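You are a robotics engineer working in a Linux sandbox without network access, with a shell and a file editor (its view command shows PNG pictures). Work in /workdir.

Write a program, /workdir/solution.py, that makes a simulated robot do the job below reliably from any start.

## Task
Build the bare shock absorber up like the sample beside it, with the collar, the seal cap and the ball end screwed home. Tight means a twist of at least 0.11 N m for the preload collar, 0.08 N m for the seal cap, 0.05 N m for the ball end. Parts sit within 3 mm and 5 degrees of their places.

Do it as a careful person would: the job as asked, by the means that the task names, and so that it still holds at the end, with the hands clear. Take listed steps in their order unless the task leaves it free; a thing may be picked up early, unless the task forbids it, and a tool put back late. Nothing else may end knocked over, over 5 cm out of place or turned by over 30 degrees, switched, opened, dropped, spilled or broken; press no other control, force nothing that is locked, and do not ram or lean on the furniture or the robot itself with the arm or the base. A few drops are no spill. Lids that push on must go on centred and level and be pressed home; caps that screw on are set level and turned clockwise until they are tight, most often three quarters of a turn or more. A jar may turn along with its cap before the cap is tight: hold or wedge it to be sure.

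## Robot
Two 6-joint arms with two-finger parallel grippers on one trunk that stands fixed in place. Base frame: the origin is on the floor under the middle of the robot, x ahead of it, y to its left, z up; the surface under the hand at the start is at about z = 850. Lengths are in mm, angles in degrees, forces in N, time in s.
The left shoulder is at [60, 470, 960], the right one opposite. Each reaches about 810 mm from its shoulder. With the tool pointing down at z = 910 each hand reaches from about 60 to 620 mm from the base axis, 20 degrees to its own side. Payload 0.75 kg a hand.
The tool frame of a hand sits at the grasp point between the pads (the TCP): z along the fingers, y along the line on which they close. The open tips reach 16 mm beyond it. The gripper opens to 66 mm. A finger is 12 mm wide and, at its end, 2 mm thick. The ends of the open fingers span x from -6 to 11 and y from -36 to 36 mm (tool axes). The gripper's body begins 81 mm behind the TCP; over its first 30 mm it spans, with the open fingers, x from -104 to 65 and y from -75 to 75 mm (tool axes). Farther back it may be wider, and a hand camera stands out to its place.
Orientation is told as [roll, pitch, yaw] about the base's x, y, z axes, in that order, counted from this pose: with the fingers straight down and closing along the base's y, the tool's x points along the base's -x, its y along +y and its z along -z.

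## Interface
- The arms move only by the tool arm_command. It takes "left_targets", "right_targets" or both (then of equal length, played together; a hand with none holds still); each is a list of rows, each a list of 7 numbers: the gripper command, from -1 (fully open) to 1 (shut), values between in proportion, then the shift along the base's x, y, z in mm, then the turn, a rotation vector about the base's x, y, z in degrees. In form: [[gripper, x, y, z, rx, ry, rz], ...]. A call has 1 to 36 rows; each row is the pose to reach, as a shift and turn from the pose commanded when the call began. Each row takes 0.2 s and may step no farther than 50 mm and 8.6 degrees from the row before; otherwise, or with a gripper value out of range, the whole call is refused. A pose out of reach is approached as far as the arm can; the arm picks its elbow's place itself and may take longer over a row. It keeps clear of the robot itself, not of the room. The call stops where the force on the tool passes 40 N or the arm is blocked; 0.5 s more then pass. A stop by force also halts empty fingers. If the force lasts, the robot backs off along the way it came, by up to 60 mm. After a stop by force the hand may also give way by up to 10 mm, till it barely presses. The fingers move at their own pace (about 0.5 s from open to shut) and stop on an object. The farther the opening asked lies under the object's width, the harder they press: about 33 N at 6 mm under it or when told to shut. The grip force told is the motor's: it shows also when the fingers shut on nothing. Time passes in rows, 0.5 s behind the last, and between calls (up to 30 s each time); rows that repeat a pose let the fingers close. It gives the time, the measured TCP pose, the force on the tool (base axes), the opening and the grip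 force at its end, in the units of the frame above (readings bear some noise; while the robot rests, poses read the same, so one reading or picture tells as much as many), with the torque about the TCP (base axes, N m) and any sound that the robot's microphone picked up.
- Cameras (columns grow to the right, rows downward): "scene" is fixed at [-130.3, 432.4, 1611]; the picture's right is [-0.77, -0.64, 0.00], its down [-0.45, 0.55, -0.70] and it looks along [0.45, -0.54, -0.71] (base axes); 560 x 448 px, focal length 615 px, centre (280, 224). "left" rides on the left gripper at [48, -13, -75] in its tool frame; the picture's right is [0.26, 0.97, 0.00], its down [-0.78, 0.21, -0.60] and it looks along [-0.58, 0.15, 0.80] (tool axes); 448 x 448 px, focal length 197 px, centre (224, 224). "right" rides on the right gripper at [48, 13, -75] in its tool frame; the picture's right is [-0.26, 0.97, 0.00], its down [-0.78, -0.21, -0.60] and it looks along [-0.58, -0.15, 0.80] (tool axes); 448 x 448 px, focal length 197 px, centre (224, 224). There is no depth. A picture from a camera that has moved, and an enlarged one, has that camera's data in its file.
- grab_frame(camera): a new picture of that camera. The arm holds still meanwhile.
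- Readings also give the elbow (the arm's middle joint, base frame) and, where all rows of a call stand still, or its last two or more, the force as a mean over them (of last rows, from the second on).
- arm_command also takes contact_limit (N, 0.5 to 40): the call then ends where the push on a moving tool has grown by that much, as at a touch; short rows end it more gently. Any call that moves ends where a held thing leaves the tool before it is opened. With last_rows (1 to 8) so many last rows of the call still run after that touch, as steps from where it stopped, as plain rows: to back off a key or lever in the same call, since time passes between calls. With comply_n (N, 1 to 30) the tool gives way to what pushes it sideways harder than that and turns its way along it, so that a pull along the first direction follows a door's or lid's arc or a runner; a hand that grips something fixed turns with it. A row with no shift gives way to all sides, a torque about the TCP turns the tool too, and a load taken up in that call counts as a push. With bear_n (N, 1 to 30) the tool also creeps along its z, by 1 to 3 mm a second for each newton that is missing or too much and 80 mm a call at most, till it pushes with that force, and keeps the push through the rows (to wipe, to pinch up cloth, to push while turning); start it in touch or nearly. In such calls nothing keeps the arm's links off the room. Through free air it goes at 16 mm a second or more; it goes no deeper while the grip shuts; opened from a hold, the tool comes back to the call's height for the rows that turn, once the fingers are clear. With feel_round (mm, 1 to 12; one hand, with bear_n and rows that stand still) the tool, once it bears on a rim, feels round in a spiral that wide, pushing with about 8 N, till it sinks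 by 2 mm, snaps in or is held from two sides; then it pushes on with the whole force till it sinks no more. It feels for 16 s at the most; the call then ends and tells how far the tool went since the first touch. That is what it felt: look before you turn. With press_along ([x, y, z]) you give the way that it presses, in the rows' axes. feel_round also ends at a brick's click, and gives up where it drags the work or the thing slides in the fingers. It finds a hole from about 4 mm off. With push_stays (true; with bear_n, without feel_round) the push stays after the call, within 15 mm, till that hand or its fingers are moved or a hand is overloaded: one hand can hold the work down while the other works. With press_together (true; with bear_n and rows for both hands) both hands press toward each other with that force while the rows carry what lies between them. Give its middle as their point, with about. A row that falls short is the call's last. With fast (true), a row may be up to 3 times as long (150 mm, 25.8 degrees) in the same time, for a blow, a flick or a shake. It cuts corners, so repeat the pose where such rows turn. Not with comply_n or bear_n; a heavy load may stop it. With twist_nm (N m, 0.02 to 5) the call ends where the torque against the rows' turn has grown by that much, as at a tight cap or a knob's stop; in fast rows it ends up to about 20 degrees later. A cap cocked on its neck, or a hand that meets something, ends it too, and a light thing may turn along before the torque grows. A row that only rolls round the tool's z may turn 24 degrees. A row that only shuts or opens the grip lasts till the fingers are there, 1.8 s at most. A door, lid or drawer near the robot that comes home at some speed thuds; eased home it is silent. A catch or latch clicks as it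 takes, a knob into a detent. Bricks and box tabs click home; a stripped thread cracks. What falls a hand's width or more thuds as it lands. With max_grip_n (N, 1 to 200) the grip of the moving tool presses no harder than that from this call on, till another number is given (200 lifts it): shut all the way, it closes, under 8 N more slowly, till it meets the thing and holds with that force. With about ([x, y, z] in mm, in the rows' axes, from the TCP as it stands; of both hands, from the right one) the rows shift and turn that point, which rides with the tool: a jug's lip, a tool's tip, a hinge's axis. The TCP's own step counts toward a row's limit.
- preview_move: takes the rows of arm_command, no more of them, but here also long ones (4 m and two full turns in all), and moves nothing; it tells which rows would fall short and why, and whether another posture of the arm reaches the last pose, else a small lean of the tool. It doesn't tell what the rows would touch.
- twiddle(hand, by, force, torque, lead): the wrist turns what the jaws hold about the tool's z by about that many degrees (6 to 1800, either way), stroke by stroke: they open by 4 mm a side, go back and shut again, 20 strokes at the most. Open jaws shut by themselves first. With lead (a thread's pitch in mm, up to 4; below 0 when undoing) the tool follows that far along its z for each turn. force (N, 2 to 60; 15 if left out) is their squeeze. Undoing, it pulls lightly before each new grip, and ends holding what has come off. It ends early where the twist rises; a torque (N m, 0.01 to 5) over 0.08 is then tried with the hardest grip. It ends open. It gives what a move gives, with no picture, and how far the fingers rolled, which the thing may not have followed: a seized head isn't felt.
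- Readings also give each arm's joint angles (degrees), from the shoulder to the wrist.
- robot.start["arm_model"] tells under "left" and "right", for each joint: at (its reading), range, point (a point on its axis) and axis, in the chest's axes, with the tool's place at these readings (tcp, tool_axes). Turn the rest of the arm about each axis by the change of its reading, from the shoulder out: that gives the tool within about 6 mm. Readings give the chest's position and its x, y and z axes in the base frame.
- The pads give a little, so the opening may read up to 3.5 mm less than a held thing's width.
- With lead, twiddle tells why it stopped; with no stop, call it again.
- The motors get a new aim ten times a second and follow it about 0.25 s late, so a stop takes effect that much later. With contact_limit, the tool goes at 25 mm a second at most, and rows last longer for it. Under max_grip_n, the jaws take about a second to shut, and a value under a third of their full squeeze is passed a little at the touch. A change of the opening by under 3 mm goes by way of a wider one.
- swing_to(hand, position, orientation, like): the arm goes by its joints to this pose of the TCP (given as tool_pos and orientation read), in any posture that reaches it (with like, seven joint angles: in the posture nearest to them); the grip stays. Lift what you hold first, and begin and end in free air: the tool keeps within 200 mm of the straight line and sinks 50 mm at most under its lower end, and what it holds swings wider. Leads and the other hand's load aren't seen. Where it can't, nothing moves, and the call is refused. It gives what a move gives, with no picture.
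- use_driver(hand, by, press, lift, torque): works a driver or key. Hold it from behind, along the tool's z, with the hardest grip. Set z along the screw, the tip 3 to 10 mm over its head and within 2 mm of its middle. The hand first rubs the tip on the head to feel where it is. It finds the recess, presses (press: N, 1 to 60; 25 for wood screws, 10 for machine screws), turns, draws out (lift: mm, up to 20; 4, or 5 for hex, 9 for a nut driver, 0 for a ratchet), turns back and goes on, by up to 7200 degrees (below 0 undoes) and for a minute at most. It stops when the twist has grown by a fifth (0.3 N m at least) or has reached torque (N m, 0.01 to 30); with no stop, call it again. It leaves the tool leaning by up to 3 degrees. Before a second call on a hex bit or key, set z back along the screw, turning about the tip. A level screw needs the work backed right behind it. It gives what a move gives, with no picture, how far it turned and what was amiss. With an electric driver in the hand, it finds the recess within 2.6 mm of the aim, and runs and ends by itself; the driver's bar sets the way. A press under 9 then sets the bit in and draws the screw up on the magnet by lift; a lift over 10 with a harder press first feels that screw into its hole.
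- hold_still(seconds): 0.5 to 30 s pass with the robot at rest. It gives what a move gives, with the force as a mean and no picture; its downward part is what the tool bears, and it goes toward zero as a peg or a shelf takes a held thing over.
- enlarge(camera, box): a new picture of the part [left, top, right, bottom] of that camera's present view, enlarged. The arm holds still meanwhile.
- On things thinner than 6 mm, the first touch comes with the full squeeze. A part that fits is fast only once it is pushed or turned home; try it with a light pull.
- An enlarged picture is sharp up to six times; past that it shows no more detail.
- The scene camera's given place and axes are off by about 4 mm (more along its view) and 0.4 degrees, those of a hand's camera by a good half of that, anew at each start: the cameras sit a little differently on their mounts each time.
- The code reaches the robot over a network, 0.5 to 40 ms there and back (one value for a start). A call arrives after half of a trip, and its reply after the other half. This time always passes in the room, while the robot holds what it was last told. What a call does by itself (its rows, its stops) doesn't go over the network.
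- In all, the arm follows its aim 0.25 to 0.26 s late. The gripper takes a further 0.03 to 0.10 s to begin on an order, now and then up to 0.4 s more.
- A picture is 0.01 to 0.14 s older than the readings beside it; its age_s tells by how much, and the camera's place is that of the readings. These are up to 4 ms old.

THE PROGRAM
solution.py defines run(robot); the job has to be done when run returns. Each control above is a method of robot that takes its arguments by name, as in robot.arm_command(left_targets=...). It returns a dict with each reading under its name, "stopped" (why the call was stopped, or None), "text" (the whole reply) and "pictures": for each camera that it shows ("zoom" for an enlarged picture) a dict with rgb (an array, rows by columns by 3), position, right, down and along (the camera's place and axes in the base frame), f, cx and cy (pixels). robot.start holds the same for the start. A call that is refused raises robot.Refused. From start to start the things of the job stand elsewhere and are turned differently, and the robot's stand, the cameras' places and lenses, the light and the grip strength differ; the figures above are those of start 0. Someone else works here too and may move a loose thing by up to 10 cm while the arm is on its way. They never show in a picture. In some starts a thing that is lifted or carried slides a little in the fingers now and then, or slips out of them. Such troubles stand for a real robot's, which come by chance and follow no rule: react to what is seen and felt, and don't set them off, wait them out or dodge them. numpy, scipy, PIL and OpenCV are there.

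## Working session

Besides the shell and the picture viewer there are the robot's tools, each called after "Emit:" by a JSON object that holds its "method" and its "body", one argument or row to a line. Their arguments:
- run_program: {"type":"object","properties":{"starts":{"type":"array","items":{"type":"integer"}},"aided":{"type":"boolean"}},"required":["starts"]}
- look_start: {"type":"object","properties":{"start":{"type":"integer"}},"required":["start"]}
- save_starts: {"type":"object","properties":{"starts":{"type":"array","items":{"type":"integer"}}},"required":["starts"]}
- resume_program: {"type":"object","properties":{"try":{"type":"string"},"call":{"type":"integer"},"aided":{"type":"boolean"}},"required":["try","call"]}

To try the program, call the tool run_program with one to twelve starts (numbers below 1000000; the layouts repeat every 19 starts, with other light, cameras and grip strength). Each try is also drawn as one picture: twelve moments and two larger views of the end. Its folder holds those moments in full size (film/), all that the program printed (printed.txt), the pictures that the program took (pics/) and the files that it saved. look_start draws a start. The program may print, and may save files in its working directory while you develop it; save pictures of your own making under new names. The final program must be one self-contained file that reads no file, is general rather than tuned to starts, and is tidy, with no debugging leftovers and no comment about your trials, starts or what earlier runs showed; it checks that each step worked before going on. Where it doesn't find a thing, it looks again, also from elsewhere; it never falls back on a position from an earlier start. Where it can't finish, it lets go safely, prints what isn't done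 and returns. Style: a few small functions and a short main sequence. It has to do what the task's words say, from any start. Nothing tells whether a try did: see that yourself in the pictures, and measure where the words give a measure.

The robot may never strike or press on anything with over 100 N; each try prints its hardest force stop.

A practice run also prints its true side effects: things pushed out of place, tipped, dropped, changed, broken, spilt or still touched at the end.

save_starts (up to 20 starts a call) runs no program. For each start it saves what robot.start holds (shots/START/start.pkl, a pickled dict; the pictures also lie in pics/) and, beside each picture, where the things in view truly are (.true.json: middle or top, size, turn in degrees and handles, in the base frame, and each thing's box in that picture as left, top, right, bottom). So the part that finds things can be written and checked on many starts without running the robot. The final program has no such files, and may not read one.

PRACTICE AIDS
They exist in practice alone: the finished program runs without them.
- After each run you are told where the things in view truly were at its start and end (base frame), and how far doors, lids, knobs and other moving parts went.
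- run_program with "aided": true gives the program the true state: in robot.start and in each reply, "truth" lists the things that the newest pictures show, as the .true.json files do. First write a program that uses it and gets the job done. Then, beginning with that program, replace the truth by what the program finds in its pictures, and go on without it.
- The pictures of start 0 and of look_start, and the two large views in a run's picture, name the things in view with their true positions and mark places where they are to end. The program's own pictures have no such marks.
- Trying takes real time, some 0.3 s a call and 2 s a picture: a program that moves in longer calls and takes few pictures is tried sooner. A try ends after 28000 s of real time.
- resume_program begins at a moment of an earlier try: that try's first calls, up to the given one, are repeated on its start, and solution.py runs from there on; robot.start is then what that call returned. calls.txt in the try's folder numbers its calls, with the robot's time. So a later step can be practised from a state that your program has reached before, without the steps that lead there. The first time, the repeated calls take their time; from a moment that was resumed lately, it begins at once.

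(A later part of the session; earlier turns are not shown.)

```bash
cd /workdir && cat src/c_vision.py
```

```text
# ---------------------------------------------------------------- finding shapes in pictures
# T is the pose of a shape in the camera's frame; a doubt is a twist in the shape's frame.

def camera_pose(pic):
    return pose(pic["position"], turn(turn_vector(np.c_[pic["right"], pic["down"], pic["along"]])))


def project(pic, X):
    return X[..., :2] / np.maximum(X[..., 2:], 1.0) * pic["f"] + [pic["cx"], pic["cy"]]


def pixels(pic, X):
    """Rows and columns of these points in a map that has a border of one pixel round the picture."""
    uv = np.clip(project(pic, X) + 1, 0, np.array(pic["rgb"].shape[1::-1]) + 1).astype(int)
    return uv[..., 1], uv[..., 0]


def enlarged(robot, camera, X, margin):
    """A new picture that just shows the points X (camera frame)."""
    whole = robot.start["pictures"][camera]
    uv, full = project(whole, X), np.array(whole["rgb"].shape[1::-1])
    low, high = np.clip(uv.min(0) - margin, 0, full), np.clip(uv.max(0) + margin, 0, full)
    size = int(np.clip((high - low).max(), 75, full.min()))
    left, top = (int(a) for a in np.clip((low + high - size) / 2, 0, full - size))
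    if size > 420:
        return robot.grab_frame(camera=camera)["pictures"][camera]
    return robot.enlarge(camera=camera, box=[left, top, left + size, top + size])["pictures"]["zoom"]


def smooth(pic):
    if "smooth" not in pic:
        pic["smooth"] = cv2.GaussianBlur(pic["rgb"].astype(np.float32), (0, 0), 0.8)
    return pic["smooth"]


def colour_map(pic, colour):
    if colour not in pic:
        r, g, b = np.log(smooth(pic) + 12).transpose(2, 0, 1)
        red, blue, light = r - g, b - g, r - np.percentile(r, 75)
        pale = (abs(red) < 0.33) & (abs(blue + 0.1) < 0.27)
        masks = {"purple": (red > 0.15) & (blue > 0.1), "red": (red > 0.38) & (abs(blue + 0.1) < 0.3),
                 "green": (red < -0.05) & (blue < 0.1), "blue": (red < 0.1) & (blue > 0.05) & (light < -0.3),
                 "silver": pale & (light > -0.5), "grey": pale & (light > -0.9),
                 "black": (light < -0.6) & (blue < 0.15) & (red > -0.15)}
        pic[colour] = np.pad(masks[colour], 1)
    return pic[colour]


def colour_share(pic, thing, T, shifts=np.zeros(3)):
    """The share of the thing's spots that have its colour, for each of these shifts (camera frame)."""
    return colour_map(pic, thing.colour)[pixels(pic, apply(T, thing.spots) + shifts[..., None, :])].mean(-1)


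def in_picture(pic, T, edges):
    """The edge points that show in the picture, their pixels, and the edges' normals there."""
    X = apply(T, edges[:, :3])
    uv = project(pic, X)
    along = unit(project(pic, apply(T, edges[:, :3] + 0.1 * edges[:, 3:])) - uv)
    shown = ((uv > 3) & (uv < np.array(pic["rgb"].shape[1::-1]) - 3)).all(1)
    if "hides" in pic:
        shown &= ~pic["hides"](X)
    return edges[shown, :3], uv[shown], along[shown][:, ::-1] * [-1, 1]


def edge_cost(pic, X, normals, near):
    """From 0 to 1, how far the points X (camera frame) lie from edges that have these normals."""
    if "distances" not in pic:
        gx, gy = cv2.Sobel(smooth(pic), -1, 1, 0), cv2.Sobel(smooth(pic), -1, 0, 1)
        edge = cv2.Canny(gx.astype(np.int16), gy.astype(np.int16), 30, 60, L2gradient=True) > 0
        angle = 0.5 * np.arctan2(2 * (gx * gy).sum(2), (gx * gx - gy * gy).sum(2))
        masks = [~edge | (abs(np.sin(angle - k * np.pi / 12)) > 0.3) for k in range(12)]
        maps = [cv2.distanceTransform(np.uint8(mask), cv2.DIST_L2, 3) for mask in masks]
        pic["distances"] = np.pad(maps, ((0, 0), (1, 1), (1, 1)), constant_values=99)
    bins = np.round(np.arctan2(normals[..., 1], normals[..., 0]) / np.pi * 12).astype(int) % 12
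    return np.minimum(pic["distances"][(bins, *pixels(pic, X))] / near, 1).mean(-1)


def likeness(pic, shape, T):
    """From 0 to 1, how well the shape's edges lie on those of the picture."""
    edges = shape(inv(T)[:3, 3])
    X, _, normals = in_picture(pic, T, edges)
    if len(X) < 10:
        return 0.0
    return (1 - edge_cost(pic, apply(T, X), normals, max(2.5, pic["f"] / T[2, 3]))) * min(1, len(X) / len(edges) / 0.7)


def likely_poses(pic, camera, thing, rests, places, near):
    """The places at which the thing, lying in one of these ways, fits best: as (cost, pose), best first."""
    view, found = inv(camera), []
    for rest in rests:
        left = places[colour_share(pic, thing, view @ rest, places @ view[:3, :3].T) > 0.35]
        while len(left):   # a patch at a time, as the shape changes with the direction of view
            close = norm(left - left[0], axis=1) < 50
            patch, left = left[close], left[~close]
            T = view @ pose(patch.mean(0)) @ rest
            edges = thing.shape(inv(T)[:3, 3])
            X, _, normals = (a[::max(1, len(a) // 60)] for a in in_picture(pic, T, edges))
            if len(X) > min(50, 0.5 * len(edges)):
                shifts = (patch - patch.mean(0)) @ view[:3, :3].T
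                costs = edge_cost(pic, apply(T, X) + shifts[:, None], normals, near)
                costs += 0.3 * (1 - np.minimum(colour_share(pic, thing, T, shifts) / 0.7, 1))
                found.append((costs.min(), pose(patch[costs.argmin()]) @ rest))
    return sorted(found, key=lambda item: item[0])


def search_pose(pic, shape, T, doubt):
    """Coarse search round T by evolving a crowd of guesses. Gives the cost and the pose."""
    X, _, normals = (a[::max(1, len(a) // 130)] for a in in_picture(pic, T, shape(inv(T)[:3, 3])))
    if len(X) < 10:
        return 1.0, T
    middle, rng = T @ pose(X.mean(0)), np.random.default_rng(0)
    guesses = rng.normal(size=(8000, 6)) * doubt
    for heat in 0.82 ** np.arange(14):
        moved = apply(middle, (X - X.mean(0)) @ turn(guesses[:, 3:]).transpose(0, 2, 1) + guesses[:, None, :3])
        near = max(2.0, 0.3 * max(doubt[:3]) * heat * pic["f"] / middle[2, 3])
        cost = edge_cost(pic, moved, normals, near) + 0.003 * ((guesses / doubt) ** 2).sum(1)
        best = np.argsort(cost)[:60]
        a, b, c = guesses[rng.choice(best, (3, 1000))]
        noise = rng.normal(size=a.shape) * doubt * heat * [0.1, 0.1, 0.15, 0.2, 0.2, 0.2]
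        guesses = np.vstack([guesses[best], a + 0.4 * (b - c) + noise])
    return cost.min(), middle @ twist(guesses[0]) @ pose(-X.mean(0))


def nearest_edges(pic, uv, normals, reach):
    """Offset along each normal to the best edge nearby, and that edge's strength."""
    s = np.arange(-reach - 1, reach + 1.01, 0.5)
    P, aside = uv[:, None] + s[:, None] * normals[:, None] - 0.5, normals[:, None, ::-1] * [-1, 1]
    profile = np.mean([cv2.remap(smooth(pic), (P + k * aside).astype(np.float32), None, cv2.INTER_CUBIC,
                                 borderMode=cv2.BORDER_REPLICATE) for k in (-1.5, 0, 1.5)], axis=0)
    slope = norm(profile[:, 2:] - profile[:, :-2], axis=2)
    a, b, c, s = slope[:, :-2], slope[:, 1:-1], slope[:, 2:], s[2:-2]
    score = np.sqrt(b) * (b >= a) * (b >= c) * np.exp(-(s / reach) ** 2)
    k = np.arange(len(uv)), score.argmax(1)
    return s[k[1]] + 0.25 * (a - c)[k] / np.minimum((a - 2 * b + c)[k], -1e-6), b[k] * (score[k] > 0)


def fit_edges(pic, shape, T, expected, doubt):
    """Refines T. Gives the share of the edges that were found, the pose and its information matrix."""
    prior = np.diag(1 / np.square(doubt))
    for reach in (1.5, 1, 0.7, 0.5, 0.4, 0.35, 0.35):
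        edges = shape(inv(T)[:3, 3])
        X, uv, normals = in_picture(pic, T, edges)
        if len(X) < 10:
            return 0.0, T, prior
        C = apply(T, X)
        reach = max(1.8, reach * pic["f"] / np.median(C[:, 2]))
        offsets, strength = nearest_edges(pic, uv, normals, reach)
        slopes = (np.c_[normals, -(normals * C[:, :2]).sum(1) / C[:, 2]] * pic["f"] / C[:, 2:]) @ T[:3, :3]
        A, r = (a[strength > 3] / (0.3 * reach) for a in (np.c_[slopes, np.radians(np.cross(X, slopes))], offsets))
        x, pull = np.zeros(6), prior @ untwist(inv(T) @ expected)
        for _ in range(6):
            weighted = A.T * 0.3 / (1 + (r - A @ x) ** 2) ** 2
            x = np.linalg.solve(weighted @ A + prior, weighted @ r + pull)
        T = T @ twist(x)
    return (abs(r - A @ x) < 1.1).sum() / max(len(X), 0.7 * len(edges)), T, weighted @ A


def locate(pic, shape, guesses, doubt):
    """The best fit near any of the guesses, as fit_edges gives it."""
    doubt = np.array(doubt, float)
    coarse = sorted(((*search_pose(pic, shape, T, doubt), T) for T in guesses), key=lambda item: item[0])
    return max((fit_edges(pic, shape, T, guess, doubt) for _, T, guess in coarse[:3]), key=lambda fit: fit[0])
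```

```bash
cd /workdir && cat src/d_arm.py src/e_plan.py
```

```text
# ---------------------------------------------------------------- an arm

JOINTS = [0, 1, 3, 4, 5, 6]
FRICTION = np.array([0.2, 0.55, 0.55, 0.08, 0.1, 0.4])   # how far each joint trails its command
CALIBRATION_DOUBT = np.array([1.5, 0.6, 0.8, 3, 1.5, 2, 15, 15, 3, 0.5, 0.5, 0.5, 0.25, 0.25, 0.25])
MODEL_NOISE = np.diag(np.square([0.6, 0.6, 0.6, 0.1, 0.1, 0.1]))
STIFFNESS = 75.0   # of shoulder and elbow, in N mm for each square degree
FULL_WIDTH = 66.0
REACH = 595.0   # from shoulder to wrist, with the elbow still bent


class Arm:
    """One arm with its hand and camera. Poses are true poses: readings corrected by the calibration."""

    def __init__(self, robot, side):
        self.robot, self.side, self.reading = robot, side, robot.start
        model = robot.start["arm_model"][side]
        chest = pose(robot.start["chest position"], np.transpose(robot.start["chest axes"]))
        self.zero, self.limits = np.array(model["at"])[JOINTS], np.array(model["range"])[JOINTS]
        self.points = apply(chest, model["point"])[JOINTS]
        self.axes = unit(np.array(model["axis"]) @ chest[:3, :3].T)[JOINTS]
        self.first = chest @ pose(model["tcp"], turn(turn_vector(np.transpose(model["tool_axes"]))))
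        self.shoulder, self.wrist = self.points[1], apply(inv(self.first), self.points[4])
        self.mount = inv(self.first) @ camera_pose(robot.start["pictures"][side])
        self.calibration = np.zeros(15)   # joint offsets, shift of the base, twist of the camera
        self.fix = np.eye(4)              # what the last sighting showed beyond the calibration
        self.sightings = []
        self.command = self.inverse(pose(self.read("tool_pos") + 6 * UP, DOWNWARD), self.angles())[0]
        self.sag = self.command - self.angles()
        self.opening, self.parked = FULL_WIDTH, False
        self.held = None
        self.grip, self.spin = np.eye(4), np.eye(4)   # the held part's pose in the tool's frame is their product

    # kinematics

    def forward(self, q):
        """The tool's pose at joint angles q, and its change with them."""
        T, axes, points = np.eye(4), [], []
        for axis, point, R in zip(self.axes, self.points, turn(self.axes * (q - self.zero)[:, None])):
            axes.append(T[:3, :3] @ axis)
            points.append(apply(T, point))
            T = T @ about(point, R)
        T = T @ self.first
        return T, np.c_[np.radians(np.cross(axes, T[:3, 3] - points)), axes].T

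    def inverse(self, T, q):
        """Joint angles near q for the uncorrected pose T, and by how much they miss it."""
        for _ in range(40):
            now, J = self.forward(q)
            miss = step_between(now, T)
            if norm(miss) < 0.01:
                break
            step = np.linalg.solve(J.T @ J + 1e-3 * np.eye(6), J.T @ miss)
            q = q + step * min(1, 25 / abs(step).max())
            q[2] = max(q[2], 14)
        return q, norm(miss)

    def uncorrected(self, T):
        return pose(-self.calibration[6:9]) @ inv(self.fix) @ T

    def slack(self, T):
        """How much farther than to the pose T the arm could stretch."""
        return REACH - norm(apply(self.uncorrected(T), self.wrist) - self.shoulder)

    def angles_for(self, T, near=None, spare=0):
        """The joint readings at which the tool truly has the pose T, or None if it is out of reach."""
        if self.slack(T) < spare - 3:
            return None
        offsets, T = self.calibration[:6], self.uncorrected(T)
        if near is None:
            way, first = T[:2, 3] - self.shoulder[:2], self.first[:2, 3] - self.shoulder[:2]
            swing = np.degrees(np.arctan2(way[1], way[0]) - np.arctan2(first[1], first[0])) * self.axes[0, 2]
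            near = np.array([self.zero[0] + swing, 15, 80, 0, 85, 0])
            roll = untwist(inv(self.forward(near)[0]) @ T)[5] * np.sign(self.axes[5] @ self.first[:3, 2])
            near[5] = np.clip(roll, -170, 170)
        q, miss = self.inverse(T, near + offsets)
        q = q - offsets
        inside = (q > self.limits[:, 0] + 3 + spare).all() and (q < self.limits[:, 1] - 3 - spare).all()
        return q if miss < 0.3 and inside else None

    def read(self, name):
        return np.array(self.reading[f"{self.side}_{name}"])

    def angles(self):
        """The joint angles, made finer by the reading of the tool's place."""
        q = self.read("joint angles")[JOINTS]
        T, J = self.forward(q)
        return q + J[:3].T @ np.linalg.solve(J[:3] @ J[:3].T + np.eye(3), self.read("tool_pos") - T[:3, 3])

    def calibrated(self, q, calibration):
        return pose(calibration[6:9]) @ self.forward(q + calibration[:6])[0]

    def pose_at(self, q):
        return self.fix @ self.calibrated(q, self.calibration)

    def tool(self):
        return self.pose_at(self.angles())

    def lens(self):
        return twist(self.calibration[9:]) @ self.mount

    def tips(self):
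        return apply(self.tool(), [0, 0, TIPS])

    def camera(self):
        return self.tool() @ self.lens()

    # motion

    def send(self, commands, turn_limit=8.0, **options):
        """Commands these joint angles in turn, in rows that are short enough."""
        rows, last = [], self.command
        for q in commands:
            step = step_between(self.forward(last)[0], self.forward(q)[0])
            n = int(max(norm(step[:3]) / 46, norm(step[3:]) / turn_limit, abs(q - last).max() / 23)) + 1
            rows, last = rows + [last + (q - last) * (k + 1) / n for k in range(n)], q
        for piece in np.array_split(rows + rows[-1:], len(rows) // 36 + 1):
            origin, gripper = self.forward(self.command)[0], 1 - 2 * self.opening / FULL_WIDTH
            targets = [[gripper, *step_between(origin, self.forward(q)[0])] for q in piece]
            self.reading = self.robot.arm_command(**{f"{self.side}_targets": targets}, **options)
            self.command = piece[-1]
            if self.reading["stopped"] or abs(self.command - self.angles()).max() > 9:
                self.command = self.angles()
                raise Trouble(f"the {self.side} arm was stopped: {self.reading['stopped'] or 'it fell short'}")

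    def play(self, path, touching=False):
        """Goes through these joint angles, each joint's command leading by its sag and friction."""
        before, commands = self.angles(), []
        lag = np.clip(self.command - self.sag - before, -FRICTION, FRICTION) * [0.5, 0.5, 0.5, 1, 1, 0.5]
        for a, b in zip([before, *path], path):
            lag = np.where(abs(b - a) > 0.02, np.sign(b - a) * FRICTION, lag)
            commands.append(b + self.sag + lag)
        self.send(commands)
        if not touching:
            lag = self.command - self.sag - self.angles()
            self.sag = self.sag + lag - np.clip(lag, -FRICTION, FRICTION)

    def path_to(self, goal, pace, q0):
        """Joint angles along a straight line from q0 to the pose, pace mm apart."""
        T0, q1 = self.pose_at(q0), self.angles_for(goal)
        if q1 is None:
            raise Trouble(f"the {self.side} arm does not reach {goal[:3, 3].round()}")
        way = goal[:3, 3] - T0[:3, 3]
        turning = max(norm(step_between(T0, goal)[3:]), abs((q1 - q0)[5]) - abs((q1 - q0)[0]))
        n, path = int(max(norm(way) / pace, turning / 6)) + 1, []
        for t in np.arange(1, n + 1) / n:
            t = t - 0.25 * np.sin(2 * np.pi * t) / (2 * np.pi)
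            near = q0 + t * (q1 - q0)
            q = self.angles_for(pose(T0[:3, 3] + t * way, self.pose_at(near)[:3, :3]), near, spare=-5)
            path.append(near if q is None else q)
        return path

    def move(self, *goals, pace=35, touching=False):
        """Goes straight from pose to pose."""
        path = [self.angles()]
        for goal in goals:
            path += self.path_to(goal, pace, path[-1]) + [self.angles_for(goal)] * (goal is not goals[-1])
        self.play(path[1:], touching)

    def nudge(self, shift, lever, least):
        """Shifts the point at lever (tool frame) with the wrist, which is finest, or up and down with the elbow too."""
        q = self.angles()
        T, J = self.forward(q + self.calibration[:6])
        J = (J[:3] + np.radians(np.cross(J[3:].T, T[:3, :3] @ lever)).T)[:len(shift), 5 - len(shift):5]
        change = np.linalg.solve(J, shift)
        q[5 - len(shift):5] += change * (abs(change) * norm(J, axis=0) > least)
        self.play([q])

    def settle(self, goal, within=0.55, height_within=1.2, lever=(0, 0, TIPS), tries=25):
        """Comes to rest with the point at lever where it is in the goal."""
        for k in range(tries):
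            miss = apply(goal, lever) - apply(self.tool(), lever)
            if k < 3 and (norm(miss) > 3.5 or norm(step_between(self.tool(), goal)[3:]) > 1.5):
                self.move(goal)
            elif abs(miss[2]) > height_within:
                self.nudge(miss, lever, 0)
            elif norm(miss[:2]) > within:
                self.nudge(miss[:2], lever, 0.6 * within)
            else:
                break

    def come_down(self, goal):
        """Aims from just over the goal, then sinks to it without pushing long on what it may touch there."""
        self.move(raised(goal, 7), pace=12)
        self.settle(raised(goal, 6), 1.2, 2.5)
        self.settle(goal, 2.0, 1.0, tries=4)

    def roll(self, by, step=23.0):
        """Turns the hand about its own axis, anticlockwise from above."""
        self.send([self.command + [0, 0, 0, 0, 0, np.sign(self.axes[5, 2]) * by]], step)

    def press(self, force):
        """Leans down on what the hand touches, by about this force beyond the joints' friction."""
        q, down = self.angles(), -self.forward(self.angles())[1][2]
        lead = np.sign(down) * FRICTION + force * down / STIFFNESS
        self.send([np.where([0, 1, 1, 0, 0, 0], q + self.sag + lead, self.command)])

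    def twist(self):
        """The torque with which the wrist turns the hand clockwise, friction included."""
        return -self.read("wrist_torque") @ self.tool()[:3, 2]

    def set_opening(self, opening, **options):
        self.opening = float(np.clip(opening, 0, FULL_WIDTH))
        rows = [[1 - 2 * self.opening / FULL_WIDTH, 0, 0, 0, 0, 0, 0]] * 2
        self.reading = self.robot.arm_command(**{f"{self.side}_targets": rows}, **options)
        return float(self.read("width"))

    # sight

    def look(self, points, margin=6, past_load=False):
        """A picture enlarged to show these points. It knows what the hand, and its load, hide in it."""
        lens, width, load, grip = self.lens(), self.read("width"), past_load and self.held, self.grip

        def hides(X):
            rays = apply(lens, unit(X)[:, None] * np.arange(30, 170, 1.0)[:, None])
            hidden = in_fingers(rays, width)
            if load:
                hidden |= in_column(apply(inv(grip), rays), [(load.radius + 1.5, z) for z in (-1, load.height + 1)])
            return hidden.any(1)
        return dict(enlarged(self.robot, self.side, apply(inv(self.camera()), points), margin), hides=hides)

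    def find_fingers(self):
        """Finds from the fingertips how the camera really sits on the hand."""
        edges = finger_edges(self.read("width"))
        pic = enlarged(self.robot, self.side, apply(inv(self.mount), edges[:, :3]), 12)
        share, T, _ = locate(pic, lambda eye: edges, [inv(self.mount)], (2.5, 2.5, 2.5, 0.05, 0.05, 0.05))
        if share < 0.6:
            raise Trouble(f"the {self.side} camera does not show the fingertips")
        self.mount = inv(T)

    def calibrate(self, anchor, seen, information):
        """Takes in that the pose anchor was seen at seen in the camera's frame."""
        noise = inv(information + 1e-3 * np.eye(6))
        self.sightings.append((self.angles(), seen, np.linalg.cholesky(inv(noise + MODEL_NOISE)).T))

        def miss(x, q, seen):
            return untwist(inv(anchor) @ self.calibrated(q, x) @ twist(x[9:]) @ self.mount @ seen)

        def misses(x):
            return np.r_[np.ravel([weight @ miss(x, q, seen) for q, seen, weight in self.sightings]), x / CALIBRATION_DOUBT]
        self.calibration = least_squares(misses, self.calibration, loss="soft_l1", f_scale=2, max_nfev=8).x
        rest = MODEL_NOISE @ inv(MODEL_NOISE + noise) @ miss(self.calibration, self.angles(), seen)
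        self.fix = anchor @ inv(twist(rest)) @ inv(anchor)


# ---------------------------------------------------------------- planning grasps

TABLE = 850.0
CARRY_HEIGHT = 172.0   # over the table: clear of the sample
HAND_BOXES = np.array([[-35, 0, -112, 35, 76, -77], [30, 0, -105, 68, 28, -60], [-115, 0, -160, -30, 28, -90],
                       [-35, 0, -220, 35, 35, -110]], float)
FINGER_BOXES = np.array([[-6, 0, 8, 12, 8, TIPS], [-11, 0, -7, 17, 15, 8], [-17, 0, -27, 23, 25, -7],
                         [-26, 0, -77, 26, 30, -27]], float)


def hand_boxes(opening):
    """One half of the hand, as low and high corners in the tool's frame."""
    return np.vstack([HAND_BOXES, FINGER_BOXES + np.array([0, 1, 0] * 2) * opening / 2])


def corners(boxes):
    return np.array([[b[i], s * b[4], b[k]] for b in boxes for i in (0, 3) for s in (-1, 1) for k in (2, 5)])


def clearance(T, opening, balls):
    """How far the hand stays from obstacles that are given as rows of [centre, radius]."""
    X, boxes = apply(inv(T), balls[:, :3])[:, None], hand_boxes(opening)
    X[..., 1] = abs(X[..., 1])
    outside = np.maximum(boxes[:, :3] - X, X - boxes[:, 3:])
    return (norm(np.maximum(outside, 0), axis=2) + np.minimum(outside.max(2), 0) - balls[:, 3:]).min()


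def column_balls(P, profile):
    r, z = np.transpose(profile)
    heights = np.linspace(min(r[0], z[-1]) / 2, z[-1] - min(r[-1], z[-1]) / 2, int(z[-1] / 6) + 1)
    return np.c_[apply(P, heights[:, None] * UP), np.interp(heights, z, r)]


def stand_balls(S):
    rim = [line([s * 27, -45, 2], [s * 27, 140, 2], 24) for s in (-1, 1)]
    rim += [line([-30, y, 2], [30, y, 2], 8) for y in (-42, 137)]
    rim += [line([s * 15, y - 22, 19], [s * 15, y + 22, 19], 6) for s in (-1, 1) for y in (0, SAMPLE_Y)]
    X = apply(S, np.vstack(rim)[:, :3])
    return np.vstack([np.c_[X, np.full(len(X), 3.0)], column_balls(S @ pose([0, SAMPLE_Y, 0]), SAMPLE)])


def grip_for(part, lean, off_axis=2.5):
    """The part's pose in the tool's frame when the hand leans by so much about the closing line."""
    R = turn([0, -lean, 0]) @ DOWNWARD
    T = pose(part.hold * UP - R @ [off_axis, 0, TIPS - 3], R)
    lowest = apply(T, [[-1.6, 0, TIPS], [8.2, 0, TIPS]])[:, 2].min()
    return inv(raised(T, max(0, 2.0 - lowest)))


def holding(P, yaw, grip):
    """The tool's pose when a part that is held with this grip is at P, turned about its axis by yaw."""
    return P @ pose(R=turn(yaw * UP)) @ inv(grip)


def within_reach(arm, T, pivot=(0, 0, TIPS)):
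    """T, leaning outwards about the pivot (tool frame) as little as the arm needs."""
    point = apply(T, pivot)
    axis = unit(np.cross(point - arm.shoulder, UP))
    for lean in range(0, 50, 2):
        leaning = about(point, turn(lean * axis)) @ T
        if arm.slack(leaning) > 0:
            break
    return leaning


def aloft(arm, T):
    """T raised until the fingers and what they hold are over everything."""
    lowest = min(apply(T, [0, 0, TIPS])[2], (T @ arm.grip)[2, 3] if arm.held else np.inf)
    return within_reach(arm, raised(T, max(0, TABLE + CARRY_HEIGHT - lowest)))


def bearing(arm, point):
    return np.degrees(np.arctan2(*(point - arm.shoulder)[1::-1]))


def lookout(arm, target, height, swing=0):
    """A pose in which the fingers point at the target from this far."""
    T = pose(target + (height + TIPS) * UP, turn((bearing(arm, target) / 2 + swing) * UP) @ DOWNWARD)
    return within_reach(arm, T, (0, 0, height + TIPS))


def strain(arm, T, opening, room, least=4.0):
    """How awkward the pose is in the room, which is (obstacles, far end of the free bench)."""
    balls, far = room
    twisted = np.degrees(np.arccos(unit(T[:2, 0]) @ unit(arm.shoulder[:2] - apply(T, arm.wrist)[:2])))
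    if arm.slack(T) < 2 or twisted > 162:
        return np.inf
    X = apply(T, corners(hand_boxes(opening)))
    gap = min(clearance(T, opening, balls), X[:8 * len(HAND_BOXES), 2].min() - TABLE)
    if gap < least:
        return np.inf
    return max(0, 20 - gap) ** 2 / 40 + max(0, X[:, 0].max() - far) ** 2 / 150 + (twisted / 120) ** 2


def best_yaw(arm, places, grip, opening, room):
    """The cost and yaw of the easiest way to hold a part at each of these places."""
    options = [(sum(strain(arm, holding(P, yaw, grip), opening, room) for P in places) / len(places), yaw)
               for yaw in range(-180, 180, 10)]
    for cost, yaw in sorted(options):
        if cost < np.inf and all(arm.angles_for(holding(P, yaw, grip), spare=3) is not None for P in places):
            return cost, yaw
    return np.inf, 0
```

```bash
cd /workdir && cat src/f_bench.py src/g_see.py
```

```text
# ---------------------------------------------------------------- the bench

TILES = [(10, y, 0) for y in (-60, 150, -260, 330)] + [   # places to look at from the stand, and the hand's swing
    (x, y, swing) for x, swing in ((-70, 40), (100, -40)) for y in (40, -140, 220, -320, 400)]


class Bench:
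    """What is known of the bench: where the stand and the loose parts are, and what is mounted."""

    def __init__(self, robot):
        self.robot = robot
        self.arms = [Arm(robot, "left"), Arm(robot, "right")]
        self.stand, self.model, self.loose = None, Stand(), {}
        self.tiles = cycle(TILES)
        self.far = 0.0   # the bench is known to be free up to this x

    def nearest_arm(self, point):
        return min(self.arms, key=lambda arm: norm(arm.shoulder - point) + 60 * (not arm.sightings))

    def room(self, part, mounting=False):
        """The obstacles to the hand while it takes this part from the table, or mounts it."""
        balls = [stand_balls(self.stand)] + [column_balls(P, p.profile) for p, P in self.loose.items() if p is not part]
        if mounting:   # the shaft goes between the fingers, up to the palm
            balls.append(column_balls(self.stand, BARE)[-8:] - [0, 0, 0, 9])
        else:
            balls.append(column_balls(self.stand, BARE))
            balls += [column_balls(raised(self.stand, p.seat), p.profile) for p in self.model.mounted]
        return np.vstack(balls), self.far

    def travel(self, arm, T):
        """Brings the hand over T by way of the carrying height, with the other arm out of the way."""
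        for other in self.arms:
            if other is not arm and not other.parked:
                self.park(other)
        arm.parked = False
        arm.move(aloft(arm, arm.tool()), aloft(arm, T))

    def park(self, arm):
        arm.move(aloft(arm, arm.tool()), pose(arm.shoulder + [220, 0, 200], DOWNWARD))
        arm.parked = True


# ---------------------------------------------------------------- finding the stand and the parts

STAND_BOX = [[-32, -47, 0], [32, -47, 0], [-32, 142, 0], [32, 142, 0], [0, 0, 140], [0, SAMPLE_Y, 150]]


def grid(centre, half_x, half_y, step):
    return centre + np.mgrid[-half_x:half_x:step, -half_y:half_y:step, 0:1].reshape(3, -1).T


def spun(angles):
    return [pose(R=turn(angle * UP)) for angle in angles]


def level(T, z):
    return pose([T[0, 3], T[1, 3], z], uprighting(T[:3, 2]) @ T[:3, :3])


def cameras_on_table(bench):
    """Names one camera after the other that may show the stand, and takes it there."""
    for arm in bench.arms:
        bench.park(arm)
    yield "scene"
    for share in (0.2, 0.6):
        for arm in bench.arms:
            bench.travel(arm, lookout(arm, np.array([340, share * arm.shoulder[1], TABLE]), 280))
            yield arm.side


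def find_stand(bench):
    places = grid(np.array([400, 0, TABLE]), 250, 500, 2.5)
    for name in cameras_on_table(bench):
        pic = bench.robot.grab_frame(camera=name)["pictures"][name]
        camera = camera_pose(pic)
        for _, S in likely_poses(pic, camera, bench.model, spun(range(0, 360, 5)), places, 3.0)[:4]:
            close_up = enlarged(bench.robot, name, apply(inv(camera) @ S, STAND_BOX), 12)
            share, T, _ = locate(close_up, bench.model.shape, [inv(camera) @ S], (5, 5, 2, 0.7, 0.7, 3))
            if share > 0.5:
                bench.stand = level(camera @ T, TABLE)
                return
    raise Trouble("no camera shows the stand")


def sight_stand(bench, arm):
    """Looks at the stand, and corrects the arm's calibration by it."""
    top, pic = pose(SHAFT_TOP * UP), arm.look(apply(bench.stand, STAND_BOX), 12, past_load=True)
    guess = inv(arm.camera()) @ bench.stand @ top
    for doubt in (4, 10, 18, 28)[0 if arm.sightings else 2:]:
        share, T, information = locate(pic, placed(bench.model.shape, inv(top)), [guess], [doubt] * 3 + [doubt / 5] * 3)
        if share > 0.5:
            return arm.calibrate(bench.stand @ top, T, information)
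    raise Trouble(f"the {arm.side} camera does not show the stand")


def prepare(bench, arm):
    """Calibrates an arm before its first use."""
    for y, height, swing in ((50, 250, 0), (0, CARRY_HEIGHT, -50), (60, CARRY_HEIGHT, 60))[len(arm.sightings):]:
        bench.travel(arm, lookout(arm, apply(bench.stand, [-15, y, 0]), height, swing))
        if not arm.sightings:
            arm.find_fingers()
        sight_stand(bench, arm)


def see_part(arm, part, P, doubt, shape=None, spins=(0,), sure=0.5, colour=0.0):
    """The share of its edges, and the pose near P, in which a close look shows the part; else 0 and None."""
    outline = np.vstack([circle(part.radius + 2 * doubt[0], z, 8) for z in (-doubt[2], part.height + doubt[2])])
    pic, camera, shape = arm.look(apply(P, outline[:, :3])), arm.camera(), shape or part.shape
    share, T, _ = locate(pic, shape, [inv(camera) @ P @ spin for spin in spun(spins)], doubt)
    if likeness(pic, shape, T) > sure and colour_share(pic, part, T) >= colour:
        return share, camera @ T
    return 0, None


def recognise(arm, part, P):
    """The pose near P in which the part, and nothing else, is seen from afar; or None."""
    doubt = (2, 2, 0.4, 0.2, 0.2, part.spin_doubt)
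    return see_part(arm, part, P, doubt, spins=part.spins[::2], sure=part.sure, colour=0.44)[1]


def see_below(arm, part, P):
    """Measures, from close by, where the part stands under the hand."""
    share, P = see_part(arm, part, P, (3, 3, 1.5, 0.2, 0.2, part.spin_doubt), spins=part.spins[::2])
    if not share:
        raise Trouble(f"the {part.name} does not show under the hand")
    return level(P, P[2, 3])


def see_held(arm):
    """Measures how the part sits between the fingers."""
    part, P = arm.held, arm.tool() @ arm.grip
    shape = placed(part.shape, arm.spin)
    fits = [see_part(arm, part, P, (1.5, 0.7, 1.5, 2, 2, part.spin_doubt / 4), shape),
            see_part(arm, part, P, (4, 1, 4, 4, 10, part.spin_doubt), shape, part.spins)]
    share, P = fits[int(fits[1][0] > fits[0][0] + 0.1)]
    if not share:
        raise Trouble(f"the {part.name} does not show between the fingers")
    grip = inv(arm.tool()) @ P
    spin = pose(R=turn(untwist(inv(arm.grip) @ grip)[5] * UP))
    arm.grip, arm.spin = grip @ inv(spin), spin @ arm.spin


def scan(bench, arm, centre, parts):
    """Looks for these parts on the table round the centre. Notes, and gives, those that it finds."""
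    pic, places = arm.look(centre + circle(120, 0, 8)[:, :3]), grid(centre, 170, 170, 1.0)
    x, y, _ = apply(inv(bench.stand), places).T
    places, found = places[(abs(x) > 32) | (abs(y - SAMPLE_Y / 2) > 95)], []
    for part in parts:
        for cost, P in likely_poses(pic, arm.camera(), part, spun(part.spins), places, 2.5)[:2]:
            if cost < 0.6 and (P := recognise(arm, part, P)) is not None:
                bench.loose[part], bench.far = level(P, TABLE), max(bench.far, P[0, 3] + 25)
                found.append(part)
                break
    return found


def search(bench, parts):
    """Looks over the table, from one place after the other, until these parts are found."""
    for _ in TILES:
        missing = [part for part in parts if part not in bench.loose]
        if not missing:
            return
        x, y, swing = next(bench.tiles)
        centre = apply(bench.stand, [x, y, 0])
        arm = bench.nearest_arm(centre)
        prepare(bench, arm)
        bench.travel(arm, lookout(arm, centre, 255, swing))
        scan(bench, arm, centre, missing)


def gap_to_seat(bench, part):
    """How far over its seat the part sits on the shock, or None if it is not on it."""
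    arm = bench.nearest_arm(bench.stand[:3, 3])
    prepare(bench, arm)
    bench.travel(arm, lookout(arm, apply(bench.stand, [-60, 0, 0]), CARRY_HEIGHT))
    arm.set_opening(FULL_WIDTH)
    sight_stand(bench, arm)
    P = raised(bench.stand, part.seat + (1.5 if part.tight else 0))

    def shape(eye):
        return unhidden(part.shape(eye), eye, lambda X: bench.model.solid(X + (P[2, 3] - TABLE) * UP))
    share, seen = see_part(arm, part, P, (0.2, 0.2, 2, 0.5, 0.5, part.spin_doubt), shape, part.spins)
    return seen[2, 3] - TABLE - part.seat if share else None
```

```bash
cd /workdir && cat src/h_job.py src/z_dev.py
```

```text
# ---------------------------------------------------------------- taking parts and putting them on

LEANS = (0, 8, -8, 16, -16, 24, -24, 32, -32)
THREAD = 3.0         # how far a screwed part goes down its thread
SQUEEZE = 21.0       # with which the pads slip at some twice the twist that is needed
WRIST_FRICTION, TWIST_NOISE = 0.09, 0.03   # in the reading of the twist, in N m
LOWEST_GRIP = 37.4   # with a part lower than this, the palm of the upright hand would meet the shaft


def gate_for(part):
    """The height at which the part has to be well aimed on its way down."""
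    return {COLLAR: BODY_TOP + 2.5, SPACER: BODY_TOP + 2.5, SPRING: BUMP.seat + 2.5}.get(part, SHAFT_TOP + 2.5)


def mounting_yaw(bench, arm, part, grip):
    places = [raised(bench.stand, z) for z in (gate_for(part) + 2, max(part.seat, LOWEST_GRIP))]
    return best_yaw(arm, places, grip, 2 * part.radius + 9, bench.room(part, mounting=True))


def choose_grasp(bench, part):
    """The arm, yaw and grip to take the part with, and whether to mount it from that grasp."""
    options, room, P = [], bench.room(part), pose(bench.loose[part][:3, 3])
    for arm in bench.arms:
        for lean in LEANS:
            grip = grip_for(part, lean)
            cost, yaw = best_yaw(arm, [P], grip, 2 * part.radius + 16, room)
            if cost < np.inf:
                cost += (lean / 8) ** 2 + 3 * (not arm.sightings)
                options += [(cost + mounting_yaw(bench, arm, part, grip)[0], arm, yaw, grip, True),
                            (cost + 14, arm, yaw, grip, False)]
    if not options:
        raise Trouble(f"no hand gets at the {part.name}")
    return min(options, key=lambda option: option[0])[1:]


def approach(bench, part):
    """Brings a hand over the part, and follows if the part has been moved. Gives the grasp."""
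    for swing, back in ((0, 25), (50, 60), (-50, 0), (0, 70), (30, 25)):
        before = {p: P[:3, 3] for p, P in bench.loose.items()}
        arm, yaw, grip, direct = choose_grasp(bench, part)
        prepare(bench, arm)
        bench.travel(arm, lookout(arm, before[part] - [back, 0, 0], 200, swing))
        arm.set_opening(FULL_WIDTH)
        found = scan(bench, arm, before[part], list(before))
        if part in found and all(norm(bench.loose[p][:3, 3] - before[p]) < 12 for p in found):
            return arm, yaw, grip, direct
    del bench.loose[part]
    raise Trouble(f"the {part.name} is no longer where it was")


def take(bench, part):
    arm, yaw, grip, direct = approach(bench, part)
    P, arm.opening = bench.loose[part], 2 * part.radius + 16
    T = holding(pose(P[:3, 3]), yaw, grip)
    bench.travel(arm, T)
    arm.move(within_reach(arm, raised(T, part.height - part.hold + 25)))
    P = see_below(arm, part, P)
    arm.come_down(holding(pose(P[:3, 3]), yaw, grip))
    width = arm.set_opening(0, max_grip_n=200)
    if not 2 * part.radius - 5 < width < 2 * part.radius + 2:
        arm.set_opening(2 * part.radius + 16)
        raise Trouble(f"the fingers missed the {part.name}")
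    aligned = pose(P[:3, 3], turn(yaw * UP))
    arm.held, arm.grip, arm.spin = part, inv(arm.tool()) @ aligned, inv(aligned) @ P
    arm.grip[1, 3] = 0
    del bench.loose[part]
    if not direct:
        put_down(bench, arm, part)


def put_down(bench, arm, part):
    """Sets the held part on a free spot near the stand, from where it is easily taken."""
    options, room = [], bench.room(part)
    builder = min(bench.arms, key=lambda a: norm(a.shoulder - bench.stand[:3, 3]))
    for place in apply(bench.stand, grid(np.array([0, 70, 0]), 90, 240, 45)):
        if (norm(room[0][:, :2] - place[:2], axis=1) - room[0][:, 3]).min() > part.radius + 30:
            cost, yaw = best_yaw(arm, [pose(place)], arm.grip, 2 * part.radius + 12, room)
            again = best_yaw(builder, [pose(place)], grip_for(part, 0), 2 * part.radius + 16, room)[0]
            options.append((cost + 2 * min(again, 20) + norm(place - arm.tool()[:3, 3]) / 100, yaw, place))
    _, yaw, place = min(options, key=lambda option: option[0])
    T = holding(pose(place), yaw, arm.grip)
    bench.travel(arm, T)
    arm.come_down(T)
    arm.set_opening(2 * part.radius + 12)
    arm.held, bench.loose[part] = None, pose(place, turn(yaw * UP)) @ arm.spin


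def lower(arm, at, z, within):
    """Lowers the held part to the height z, rocking it if it catches."""
    for push, rock in ((2, 0), (4, 1.5), (6, 2.5)):
        ring = circle(rock, 0, 6)[:, :3] if rock else []
        arm.move(*[pose(shift) @ at(z - push) for shift in ring], at(z - push), pace=2.5, touching=True)
        if (arm.tool() @ arm.grip)[2, 3] - TABLE < z + within:
            return
    raise Trouble(f"the {arm.held.name} does not go down")


def put_on(bench, arm, part):
    """Lowers the held part over the shaft and lets go of it in its place."""
    cost, yaw = mounting_yaw(bench, arm, part, arm.grip)
    if cost == np.inf:
        return put_down(bench, arm, part)

    def at(z):
        return within_reach(arm, holding(raised(bench.stand, z), yaw, arm.grip), arm.grip[:3, 3])
    gate, low = gate_for(part), max(part.seat + 0.5 + (THREAD if part.tight else 0), LOWEST_GRIP + 12)
    bench.travel(arm, at(SHAFT_TOP))
    sight_stand(bench, arm)
    see_held(arm)
    arm.move(*[at(z) for z in sorted({SHAFT_TOP + 7.5, gate + 5}, reverse=True)], pace=12)
    see_held(arm)
    arm.settle(at(gate + 1), 0.55, 2, lever=arm.grip[:3, 3])
    for z in np.linspace(gate, low, int((gate - low) / 13) + 2)[1:]:
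        lower(arm, at, z, 2.7 if z < part.seat + 5 else 5)
    arm.set_opening(2 * part.radius + 9)
    arm.held = None


def feel_for_load(arm):
    """Notices when the fingers have lost their part."""
    if arm.held and arm.set_opening(0) < 2:
        arm.held = None


def mount(bench, part):
    """Does whatever comes next for this part, until it is seen on the shock."""
    failures = 0
    for _ in range(24):
        holder = next((arm for arm in bench.arms if arm.held), None)
        try:
            if holder and failures % 4 == 3:
                failures += 1
                put_down(bench, holder, part)
            elif holder:
                put_on(bench, holder, part)
            elif part in bench.loose:
                take(bench, part)
            elif gap_to_seat(bench, part) is not None:
                return
            else:
                search(bench, [part])
                if part not in bench.loose:
                    break
        except (Trouble, bench.robot.Refused) as trouble:
            print(f"Trying again: {trouble}.")
            failures += 1
            for arm in bench.arms:
                feel_for_load(arm)
    raise Trouble(f"the {part.name} could not be put on")


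# ---------------------------------------------------------------- screwing

def stroke_plan(bench, part):
    """The arm that turns the part with the least lean, that lean, its grip, and the yaws from and to which it can."""
    P, room = raised(bench.stand, part.seat + THREAD), bench.room(part, mounting=True)
    for lean in range(0, 30, 3):
        for arm in sorted(bench.arms, key=lambda arm: arm.parked):
            grip, runs = grip_for(part, lean, min(lean / 6, 3)), [[]]
            for yaw in bearing(arm, P[:3, 3]) + np.arange(155, -160, -5):
                if strain(arm, holding(P, yaw, grip), 2 * part.radius + 9, room, 2.0) < np.inf:
                    runs[-1].append(yaw)
                else:
                    runs.append([])
            longest = max(runs, key=len)
            if len(longest) > 16:
                return arm, lean, grip, longest[0], longest[-1]
    raise Trouble(f"no hand can turn the {part.name}")


class Strokes:
    """The strokes with which a hand turns a part down its thread."""

    def __init__(self, bench, part):
        self.bench, self.part, self.wide = bench, part, 2 * part.radius + 9
        self.arm, self.lean, self.grip, self.first, self.last = stroke_plan(bench, part)
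        self.turned, self.twists = 0, []

    def at(self, yaw):
        z = max(self.part.seat + max(0, THREAD - self.turned / 360), LOWEST_GRIP)
        return holding(raised(self.bench.stand, z), yaw, self.grip)

    def come(self):
        arm, over = self.arm, raised(self.at(self.first), self.part.height + 2)
        prepare(self.bench, arm)
        arm.opening = self.wide
        self.bench.travel(arm, over)
        sight_stand(self.bench, arm)
        arm.move(within_reach(arm, raised(over, 2)), pace=15)
        arm.settle(within_reach(arm, over), 1.5, 2)

    def turn_hand(self, a, b):
        if self.lean == 0:
            return self.arm.roll(b - a)
        yaws = np.linspace(a, b, int(abs(b - a) / 7) + 2)[1:]
        self.arm.play([self.arm.angles_for(self.at(yaw)) for yaw in yaws], touching=True)

    def stroke(self, force, step, span, limit):
        """Grips, turns by up to span until the twist passes the limit, and lets go. Gives the greatest twist,
        and whether the fingers rolled round the part instead of turning it."""
        arm, yaw, end = self.arm, self.first, max(self.last, self.first - span)
        arm.settle(self.at(yaw), 1.0, 1.4)
        width = arm.set_opening(0, max_grip_n=force)
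        if self.lean == 0:
            arm.press(1.5)
        places, most, rolled = [arm.tips()], 0, False
        while yaw > end + 5 and most < limit and not rolled:
            by = min(step, yaw - end)
            self.turn_hand(yaw, yaw - by)
            yaw, self.turned = yaw - by, self.turned + by
            self.twists.append(arm.twist())
            most = max(most, self.twists[-1] - np.median(self.twists + [WRIST_FRICTION] * 5))
            drift = arm.tips() - places[-(24 // step):][0]
            rolled = norm(drift[:2]) > 1.8 or arm.read("width") < width - 1.2
            places.append(arm.tips())
        arm.set_opening(self.wide)
        self.turn_hand(yaw, self.first)
        return most, rolled


def tighten(strokes):
    """Turns until the part has resisted fresh grips. Gives the greatest twist that it took."""
    tight = strokes.part.tight
    felt, sure = tight + TWIST_NOISE, 1.3 * tight + TWIST_NOISE
    while strokes.turned < 2400:
        twist, rolled = strokes.stroke(SQUEEZE, 22, 360, felt)
        squeeze, proof, most = SQUEEZE, 0, 0
        while twist > felt or rolled:
            twist, rolled = strokes.stroke(squeeze, 6, 36, 2 * tight + TWIST_NOISE)
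            proof, most = proof + (3 if twist > sure else 1), max(most, twist)
            if proof >= 6 and most > felt:
                return most
            if proof > 12:
                break
            squeeze = squeeze if twist > sure else 200
    raise Trouble(f"the {strokes.part.name} does not get tight")


def screw(bench, part):
    """Screws the part home: until it is felt to be tight and seen to be down."""
    for _ in range(4):
        try:
            strokes = Strokes(bench, part)
            strokes.come()
            twist, gap = tighten(strokes), gap_to_seat(bench, part)
            if gap is None or gap > 2:
                raise Trouble(f"the {part.name} is not down on its seat")
            return print(f"The {part.name} is screwed home with {twist:.2f} N m.")
        except (Trouble, bench.robot.Refused) as trouble:
            print(f"Trying again: {trouble}.")
            for arm in bench.arms:
                arm.set_opening(2 * part.radius + 9)
            mount(bench, part)
    raise Trouble(f"the {part.name} could not be screwed home")


# ---------------------------------------------------------------- the job

def clear_hands(bench):
    """Sets down what a hand still holds, and takes both hands away."""
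    for arm in bench.arms:
        try:
            if arm.held:
                put_down(bench, arm, arm.held)
            bench.park(arm)
        except (Trouble, bench.robot.Refused) as trouble:
            print(f"The {arm.side} hand could not be taken away: {trouble}.")


def run(robot):
    bench = Bench(robot)
    try:
        find_stand(bench)
        search(bench, PARTS)
        for part in PARTS:
            mount(bench, part)
            if part.tight:
                screw(bench, part)
            bench.model.mounted.append(part)
        print("The shock absorber is built.")
    except (Trouble, robot.Refused) as trouble:
        print(f"Stopped: {trouble}. Not done: {', '.join(part.name for part in PARTS[len(bench.model.mounted):])}.")
    clear_hands(bench)


# ======== development hooks
import pickle, time, functools, traceback
np.set_printoptions(precision=2, suppress=True, linewidth=250)
class D: robot=None; bench=None; n=0; clock=0; truth={}; tag=''; fit=None; t0=time.time(); save=True; arm=None
def say(*a):
    with open('log.txt','a') as f: print(f'{D.clock:6.1f}',*a,file=f)
def draw(pic, T, shape):
    im = pic['rgb'].copy()
    for u, v in in_picture(pic, T, shape(inv(T)[:3, 3]))[1]: im[int(v):int(v)+2, int(u)] = (0,255,0)
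    return im
class Spy:
    Refused=property(lambda s:s.r.Refused)
    def __init__(s,robot): s.r=robot; s.start=robot.start; s.calls=0; s.note(robot.start)
    def note(s,r):
        D.clock=r.get('clock',D.clock)
        for t in r.get('truth',[]): D.truth[t['name']]=dict(t,at=D.clock)
    def __getattr__(s,name):
        def call(**k):
            r=getattr(s.r,name)(**k); s.note(r); s.calls+=1
            extra=[l for l in r['text'].split('\n') if l.strip() and not l.startswith(('left_','right_','clock','chest','left joints','right joints'))]
            if r.get('stopped') or (extra and name=='arm_command'): say('   call',s.calls,name,'stopped:',r.get('stopped'),extra)
            return r
        return call
def tr(part):
    t=D.truth.get(part.name)
    return f"true {t['centre']} yaw {t['yaw']} tilt {t['tilt']} age {D.clock-t['at']:.0f}" if t else ''
def state(arm):
    O=D.bench.stand[:3,3] if D.bench.stand is not None else 0
    return f"{arm.side[0]} tips {(arm.tool()@[0,0,TIPS,1])[:3]-O} tilt {180-tilt_of(arm.tool()):.1f} F {arm.read('force').round()} w {arm.read('width')} g {arm.read('grip_force')}"+(f" part {(arm.tool()@arm.grip)[:3,3]-O}" if arm.held else '')
def wrap(name,before=None,after=None,owner=None):
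    f=getattr(owner,name) if owner else globals()[name]
    @functools.wraps(f)
    def g(*a,**k):
        if before: before(*a,**k)
        try: r=f(*a,**k)
        except Trouble as e: say('TROUBLE in',name,':',e); raise
        if after: after(r,*a,**k)
        return r
    setattr(owner,name,g) if owner else globals().__setitem__(name,g)
def after_locate(r,pic,shape,guesses,doubt):
    share,T,H=r; D.fit=(pic,T,share); D.n+=1
    say(f' [{D.n}] {D.tag} share {share:.2f} off',untwist(inv(guesses[0])@T),'doubt',np.array(doubt))
    cv2.imwrite(f't{D.n:03d}.jpg',draw(pic,T,shape)[:,:,::-1],[cv2.IMWRITE_JPEG_QUALITY,85])
    if D.save:
        arm=D.arm; more=dict(side=arm.side,lens=arm.lens(),tool=arm.tool(),width=float(arm.read('width')),grip=arm.grip,spin=arm.spin,held=arm.held and arm.held.name) if arm else {}
        pickle.dump(dict(tag=D.tag,T=T,share=share,guesses=guesses,doubt=doubt,stand=D.bench.stand,mounted=[p.name for p in D.bench.model.mounted],truth=dict(D.truth),pic={k:pic[k] for k in('rgb','position','right','down','along','f','cx','cy')},**more),open(f't{D.n:03d}.pkl','wb'))
wrap('locate',after=after_locate)
wrap('likeness',after=lambda r,*a:setattr(D,'like',r))
def tag(t): D.tag=t
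wrap('look',before=lambda arm,*a,**k:setattr(D,'arm',arm),owner=Arm)
wrap('find_fingers',before=lambda arm:tag('fingers'),owner=Arm)
wrap('find_stand',before=lambda b:tag('scene'),after=lambda r,b:say('STAND',untwist(b.stand)))
wrap('sight_stand',before=lambda b,arm:tag('stand'))
wrap('calibrate',after=lambda r,arm,*a:len(arm.sightings)==3 and say('cal',arm.side,arm.calibration),owner=Arm)
wrap('see_below',before=lambda arm,part,P:tag('table '+part.name))
wrap('see_held',before=lambda arm:tag('held '+arm.held.name),after=lambda r,arm:say('    grip',arm.grip[:3,3],arm.grip[:3,2]*57.3,state(arm)))
wrap('see_part',after=lambda r,arm,part,*a,**k:say('    like %.2f'%D.like,'colour %.2f'%colour_share(D.fit[0],part,D.fit[1]),'ok' if r[0] else 'NO',(arm.camera()@D.fit[1])[:3,3],'spin %.0f'%untwist(arm.camera()@D.fit[1])[5],tr(part)))
wrap('gap_to_seat',before=lambda b,part:say('INSPECT',part.name),after=lambda r,b,part:say('GAP',part.name,r and round(r,1),tr(part)))
_sp=see_part
def see_part(arm,part,P,doubt,shape=None,*a,**k):
    if shape and not arm.held: tag('mounted '+part.name)
    if k.get('colour'): tag('far '+part.name)
    return _sp(arm,part,P,doubt,shape,*a,**k)
def after_likely(r,pic,camera,thing,*a):
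    if r: say('   likely',getattr(thing,'name','stand'),[(round(float(c),2),P[:2,3].round().tolist()) for c,P in r[:2]])
wrap('likely_poses',after=after_likely)
wrap('scan',before=lambda b,arm,c,parts:say('SCAN',arm.side,c.round()))
wrap('choose_grasp',after=lambda r,b,part:say('GRASP',part.name,r[0].side,'yaw',r[1],'lean %.0f'%np.degrees(np.arcsin(r[2][0,2])),'direct',r[3]))
wrap('take',before=lambda b,part:say('TAKE',part.name,'call',b.robot.calls))
wrap('put_on',before=lambda b,arm,part:say('PUT ON',part.name,'call',b.robot.calls))
wrap('put_down',before=lambda b,arm,part:say('PUT DOWN',part.name))
wrap('screw',before=lambda b,part:say('SCREW',part.name,'call',b.robot.calls))
wrap('stroke_plan',after=lambda r,b,part:say('STROKES',r[0].side,r[1],np.array(r[3:])))
wrap('set_opening',after=lambda r,arm,o,**k:say('  open %.0f'%o,state(arm)),owner=Arm)
wrap('move',after=lambda r,arm,*g,**k:k.get('touching') and say('  touch to %.1f'%((g[-1]@arm.grip)[2,3]-TABLE),state(arm)),owner=Arm)
wrap('settle',after=lambda r,arm,goal,*a,**k:say('  settled',apply(goal,k.get('lever',(0,0,TIPS)))-apply(arm.tool(),k.get('lever',(0,0,TIPS)))),owner=Arm)
PLAYS=[]
def before_play(arm,path,touching=False): D.before=arm.angles(); D.cmd=arm.command; D.sag=arm.sag
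def after_play(r,arm,path,touching=False):
    PLAYS.append(dict(side=arm.side,before=D.before,cmd0=D.cmd,sag0=D.sag,want=path[-1],prev=path[-2] if len(path)>1 else D.before,n=len(path),cmd=arm.command,q=arm.angles(),touching=touching,settle=D.settle,clock=D.clock,J=arm.forward(arm.angles())[1],held=bool(arm.held)))
D.settle=0; D.count=0
wrap('play',before=before_play,after=after_play,owner=Arm)
def before_settle(*a,**k): D.count+=1; D.settle=D.count
wrap('settle',before=before_settle,after=lambda *a,**k:setattr(D,'settle',0),owner=Arm)
def stroke_log(r,arm):
    s=D.strokes; t=D.truth.get(s.part.name,{})
    say(f'   turned {s.turned:.0f} tw {r:.2f} med {np.median(s.twists+[r]):.2f} lag6 {abs((arm.command-arm.angles())[5]):.1f}',state(arm),t.get('yaw'),t.get('centre'),t.get('tilt'))
wrap('twist',after=stroke_log,owner=Arm)
wrap('stroke',before=lambda s,*a:setattr(D,'strokes',s),after=lambda r,s,*a:say('  stroke',a[0],'most %.2f'%r[0],'rolled',r[1]),owner=Strokes)
_Bench=Bench
class Bench(_Bench):
    def __init__(s,robot): super().__init__(robot); D.bench=s
_run=run
def run(robot):
    try: _run(Spy(robot))
    except Exception: say(traceback.format_exc()); print(traceback.format_exc()[-600:])
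    pickle.dump(PLAYS,open('plays.pkl','wb'))
    say('END',[p.name for p in D.bench.model.mounted],'real %.0f'%(time.time()-D.t0))
```

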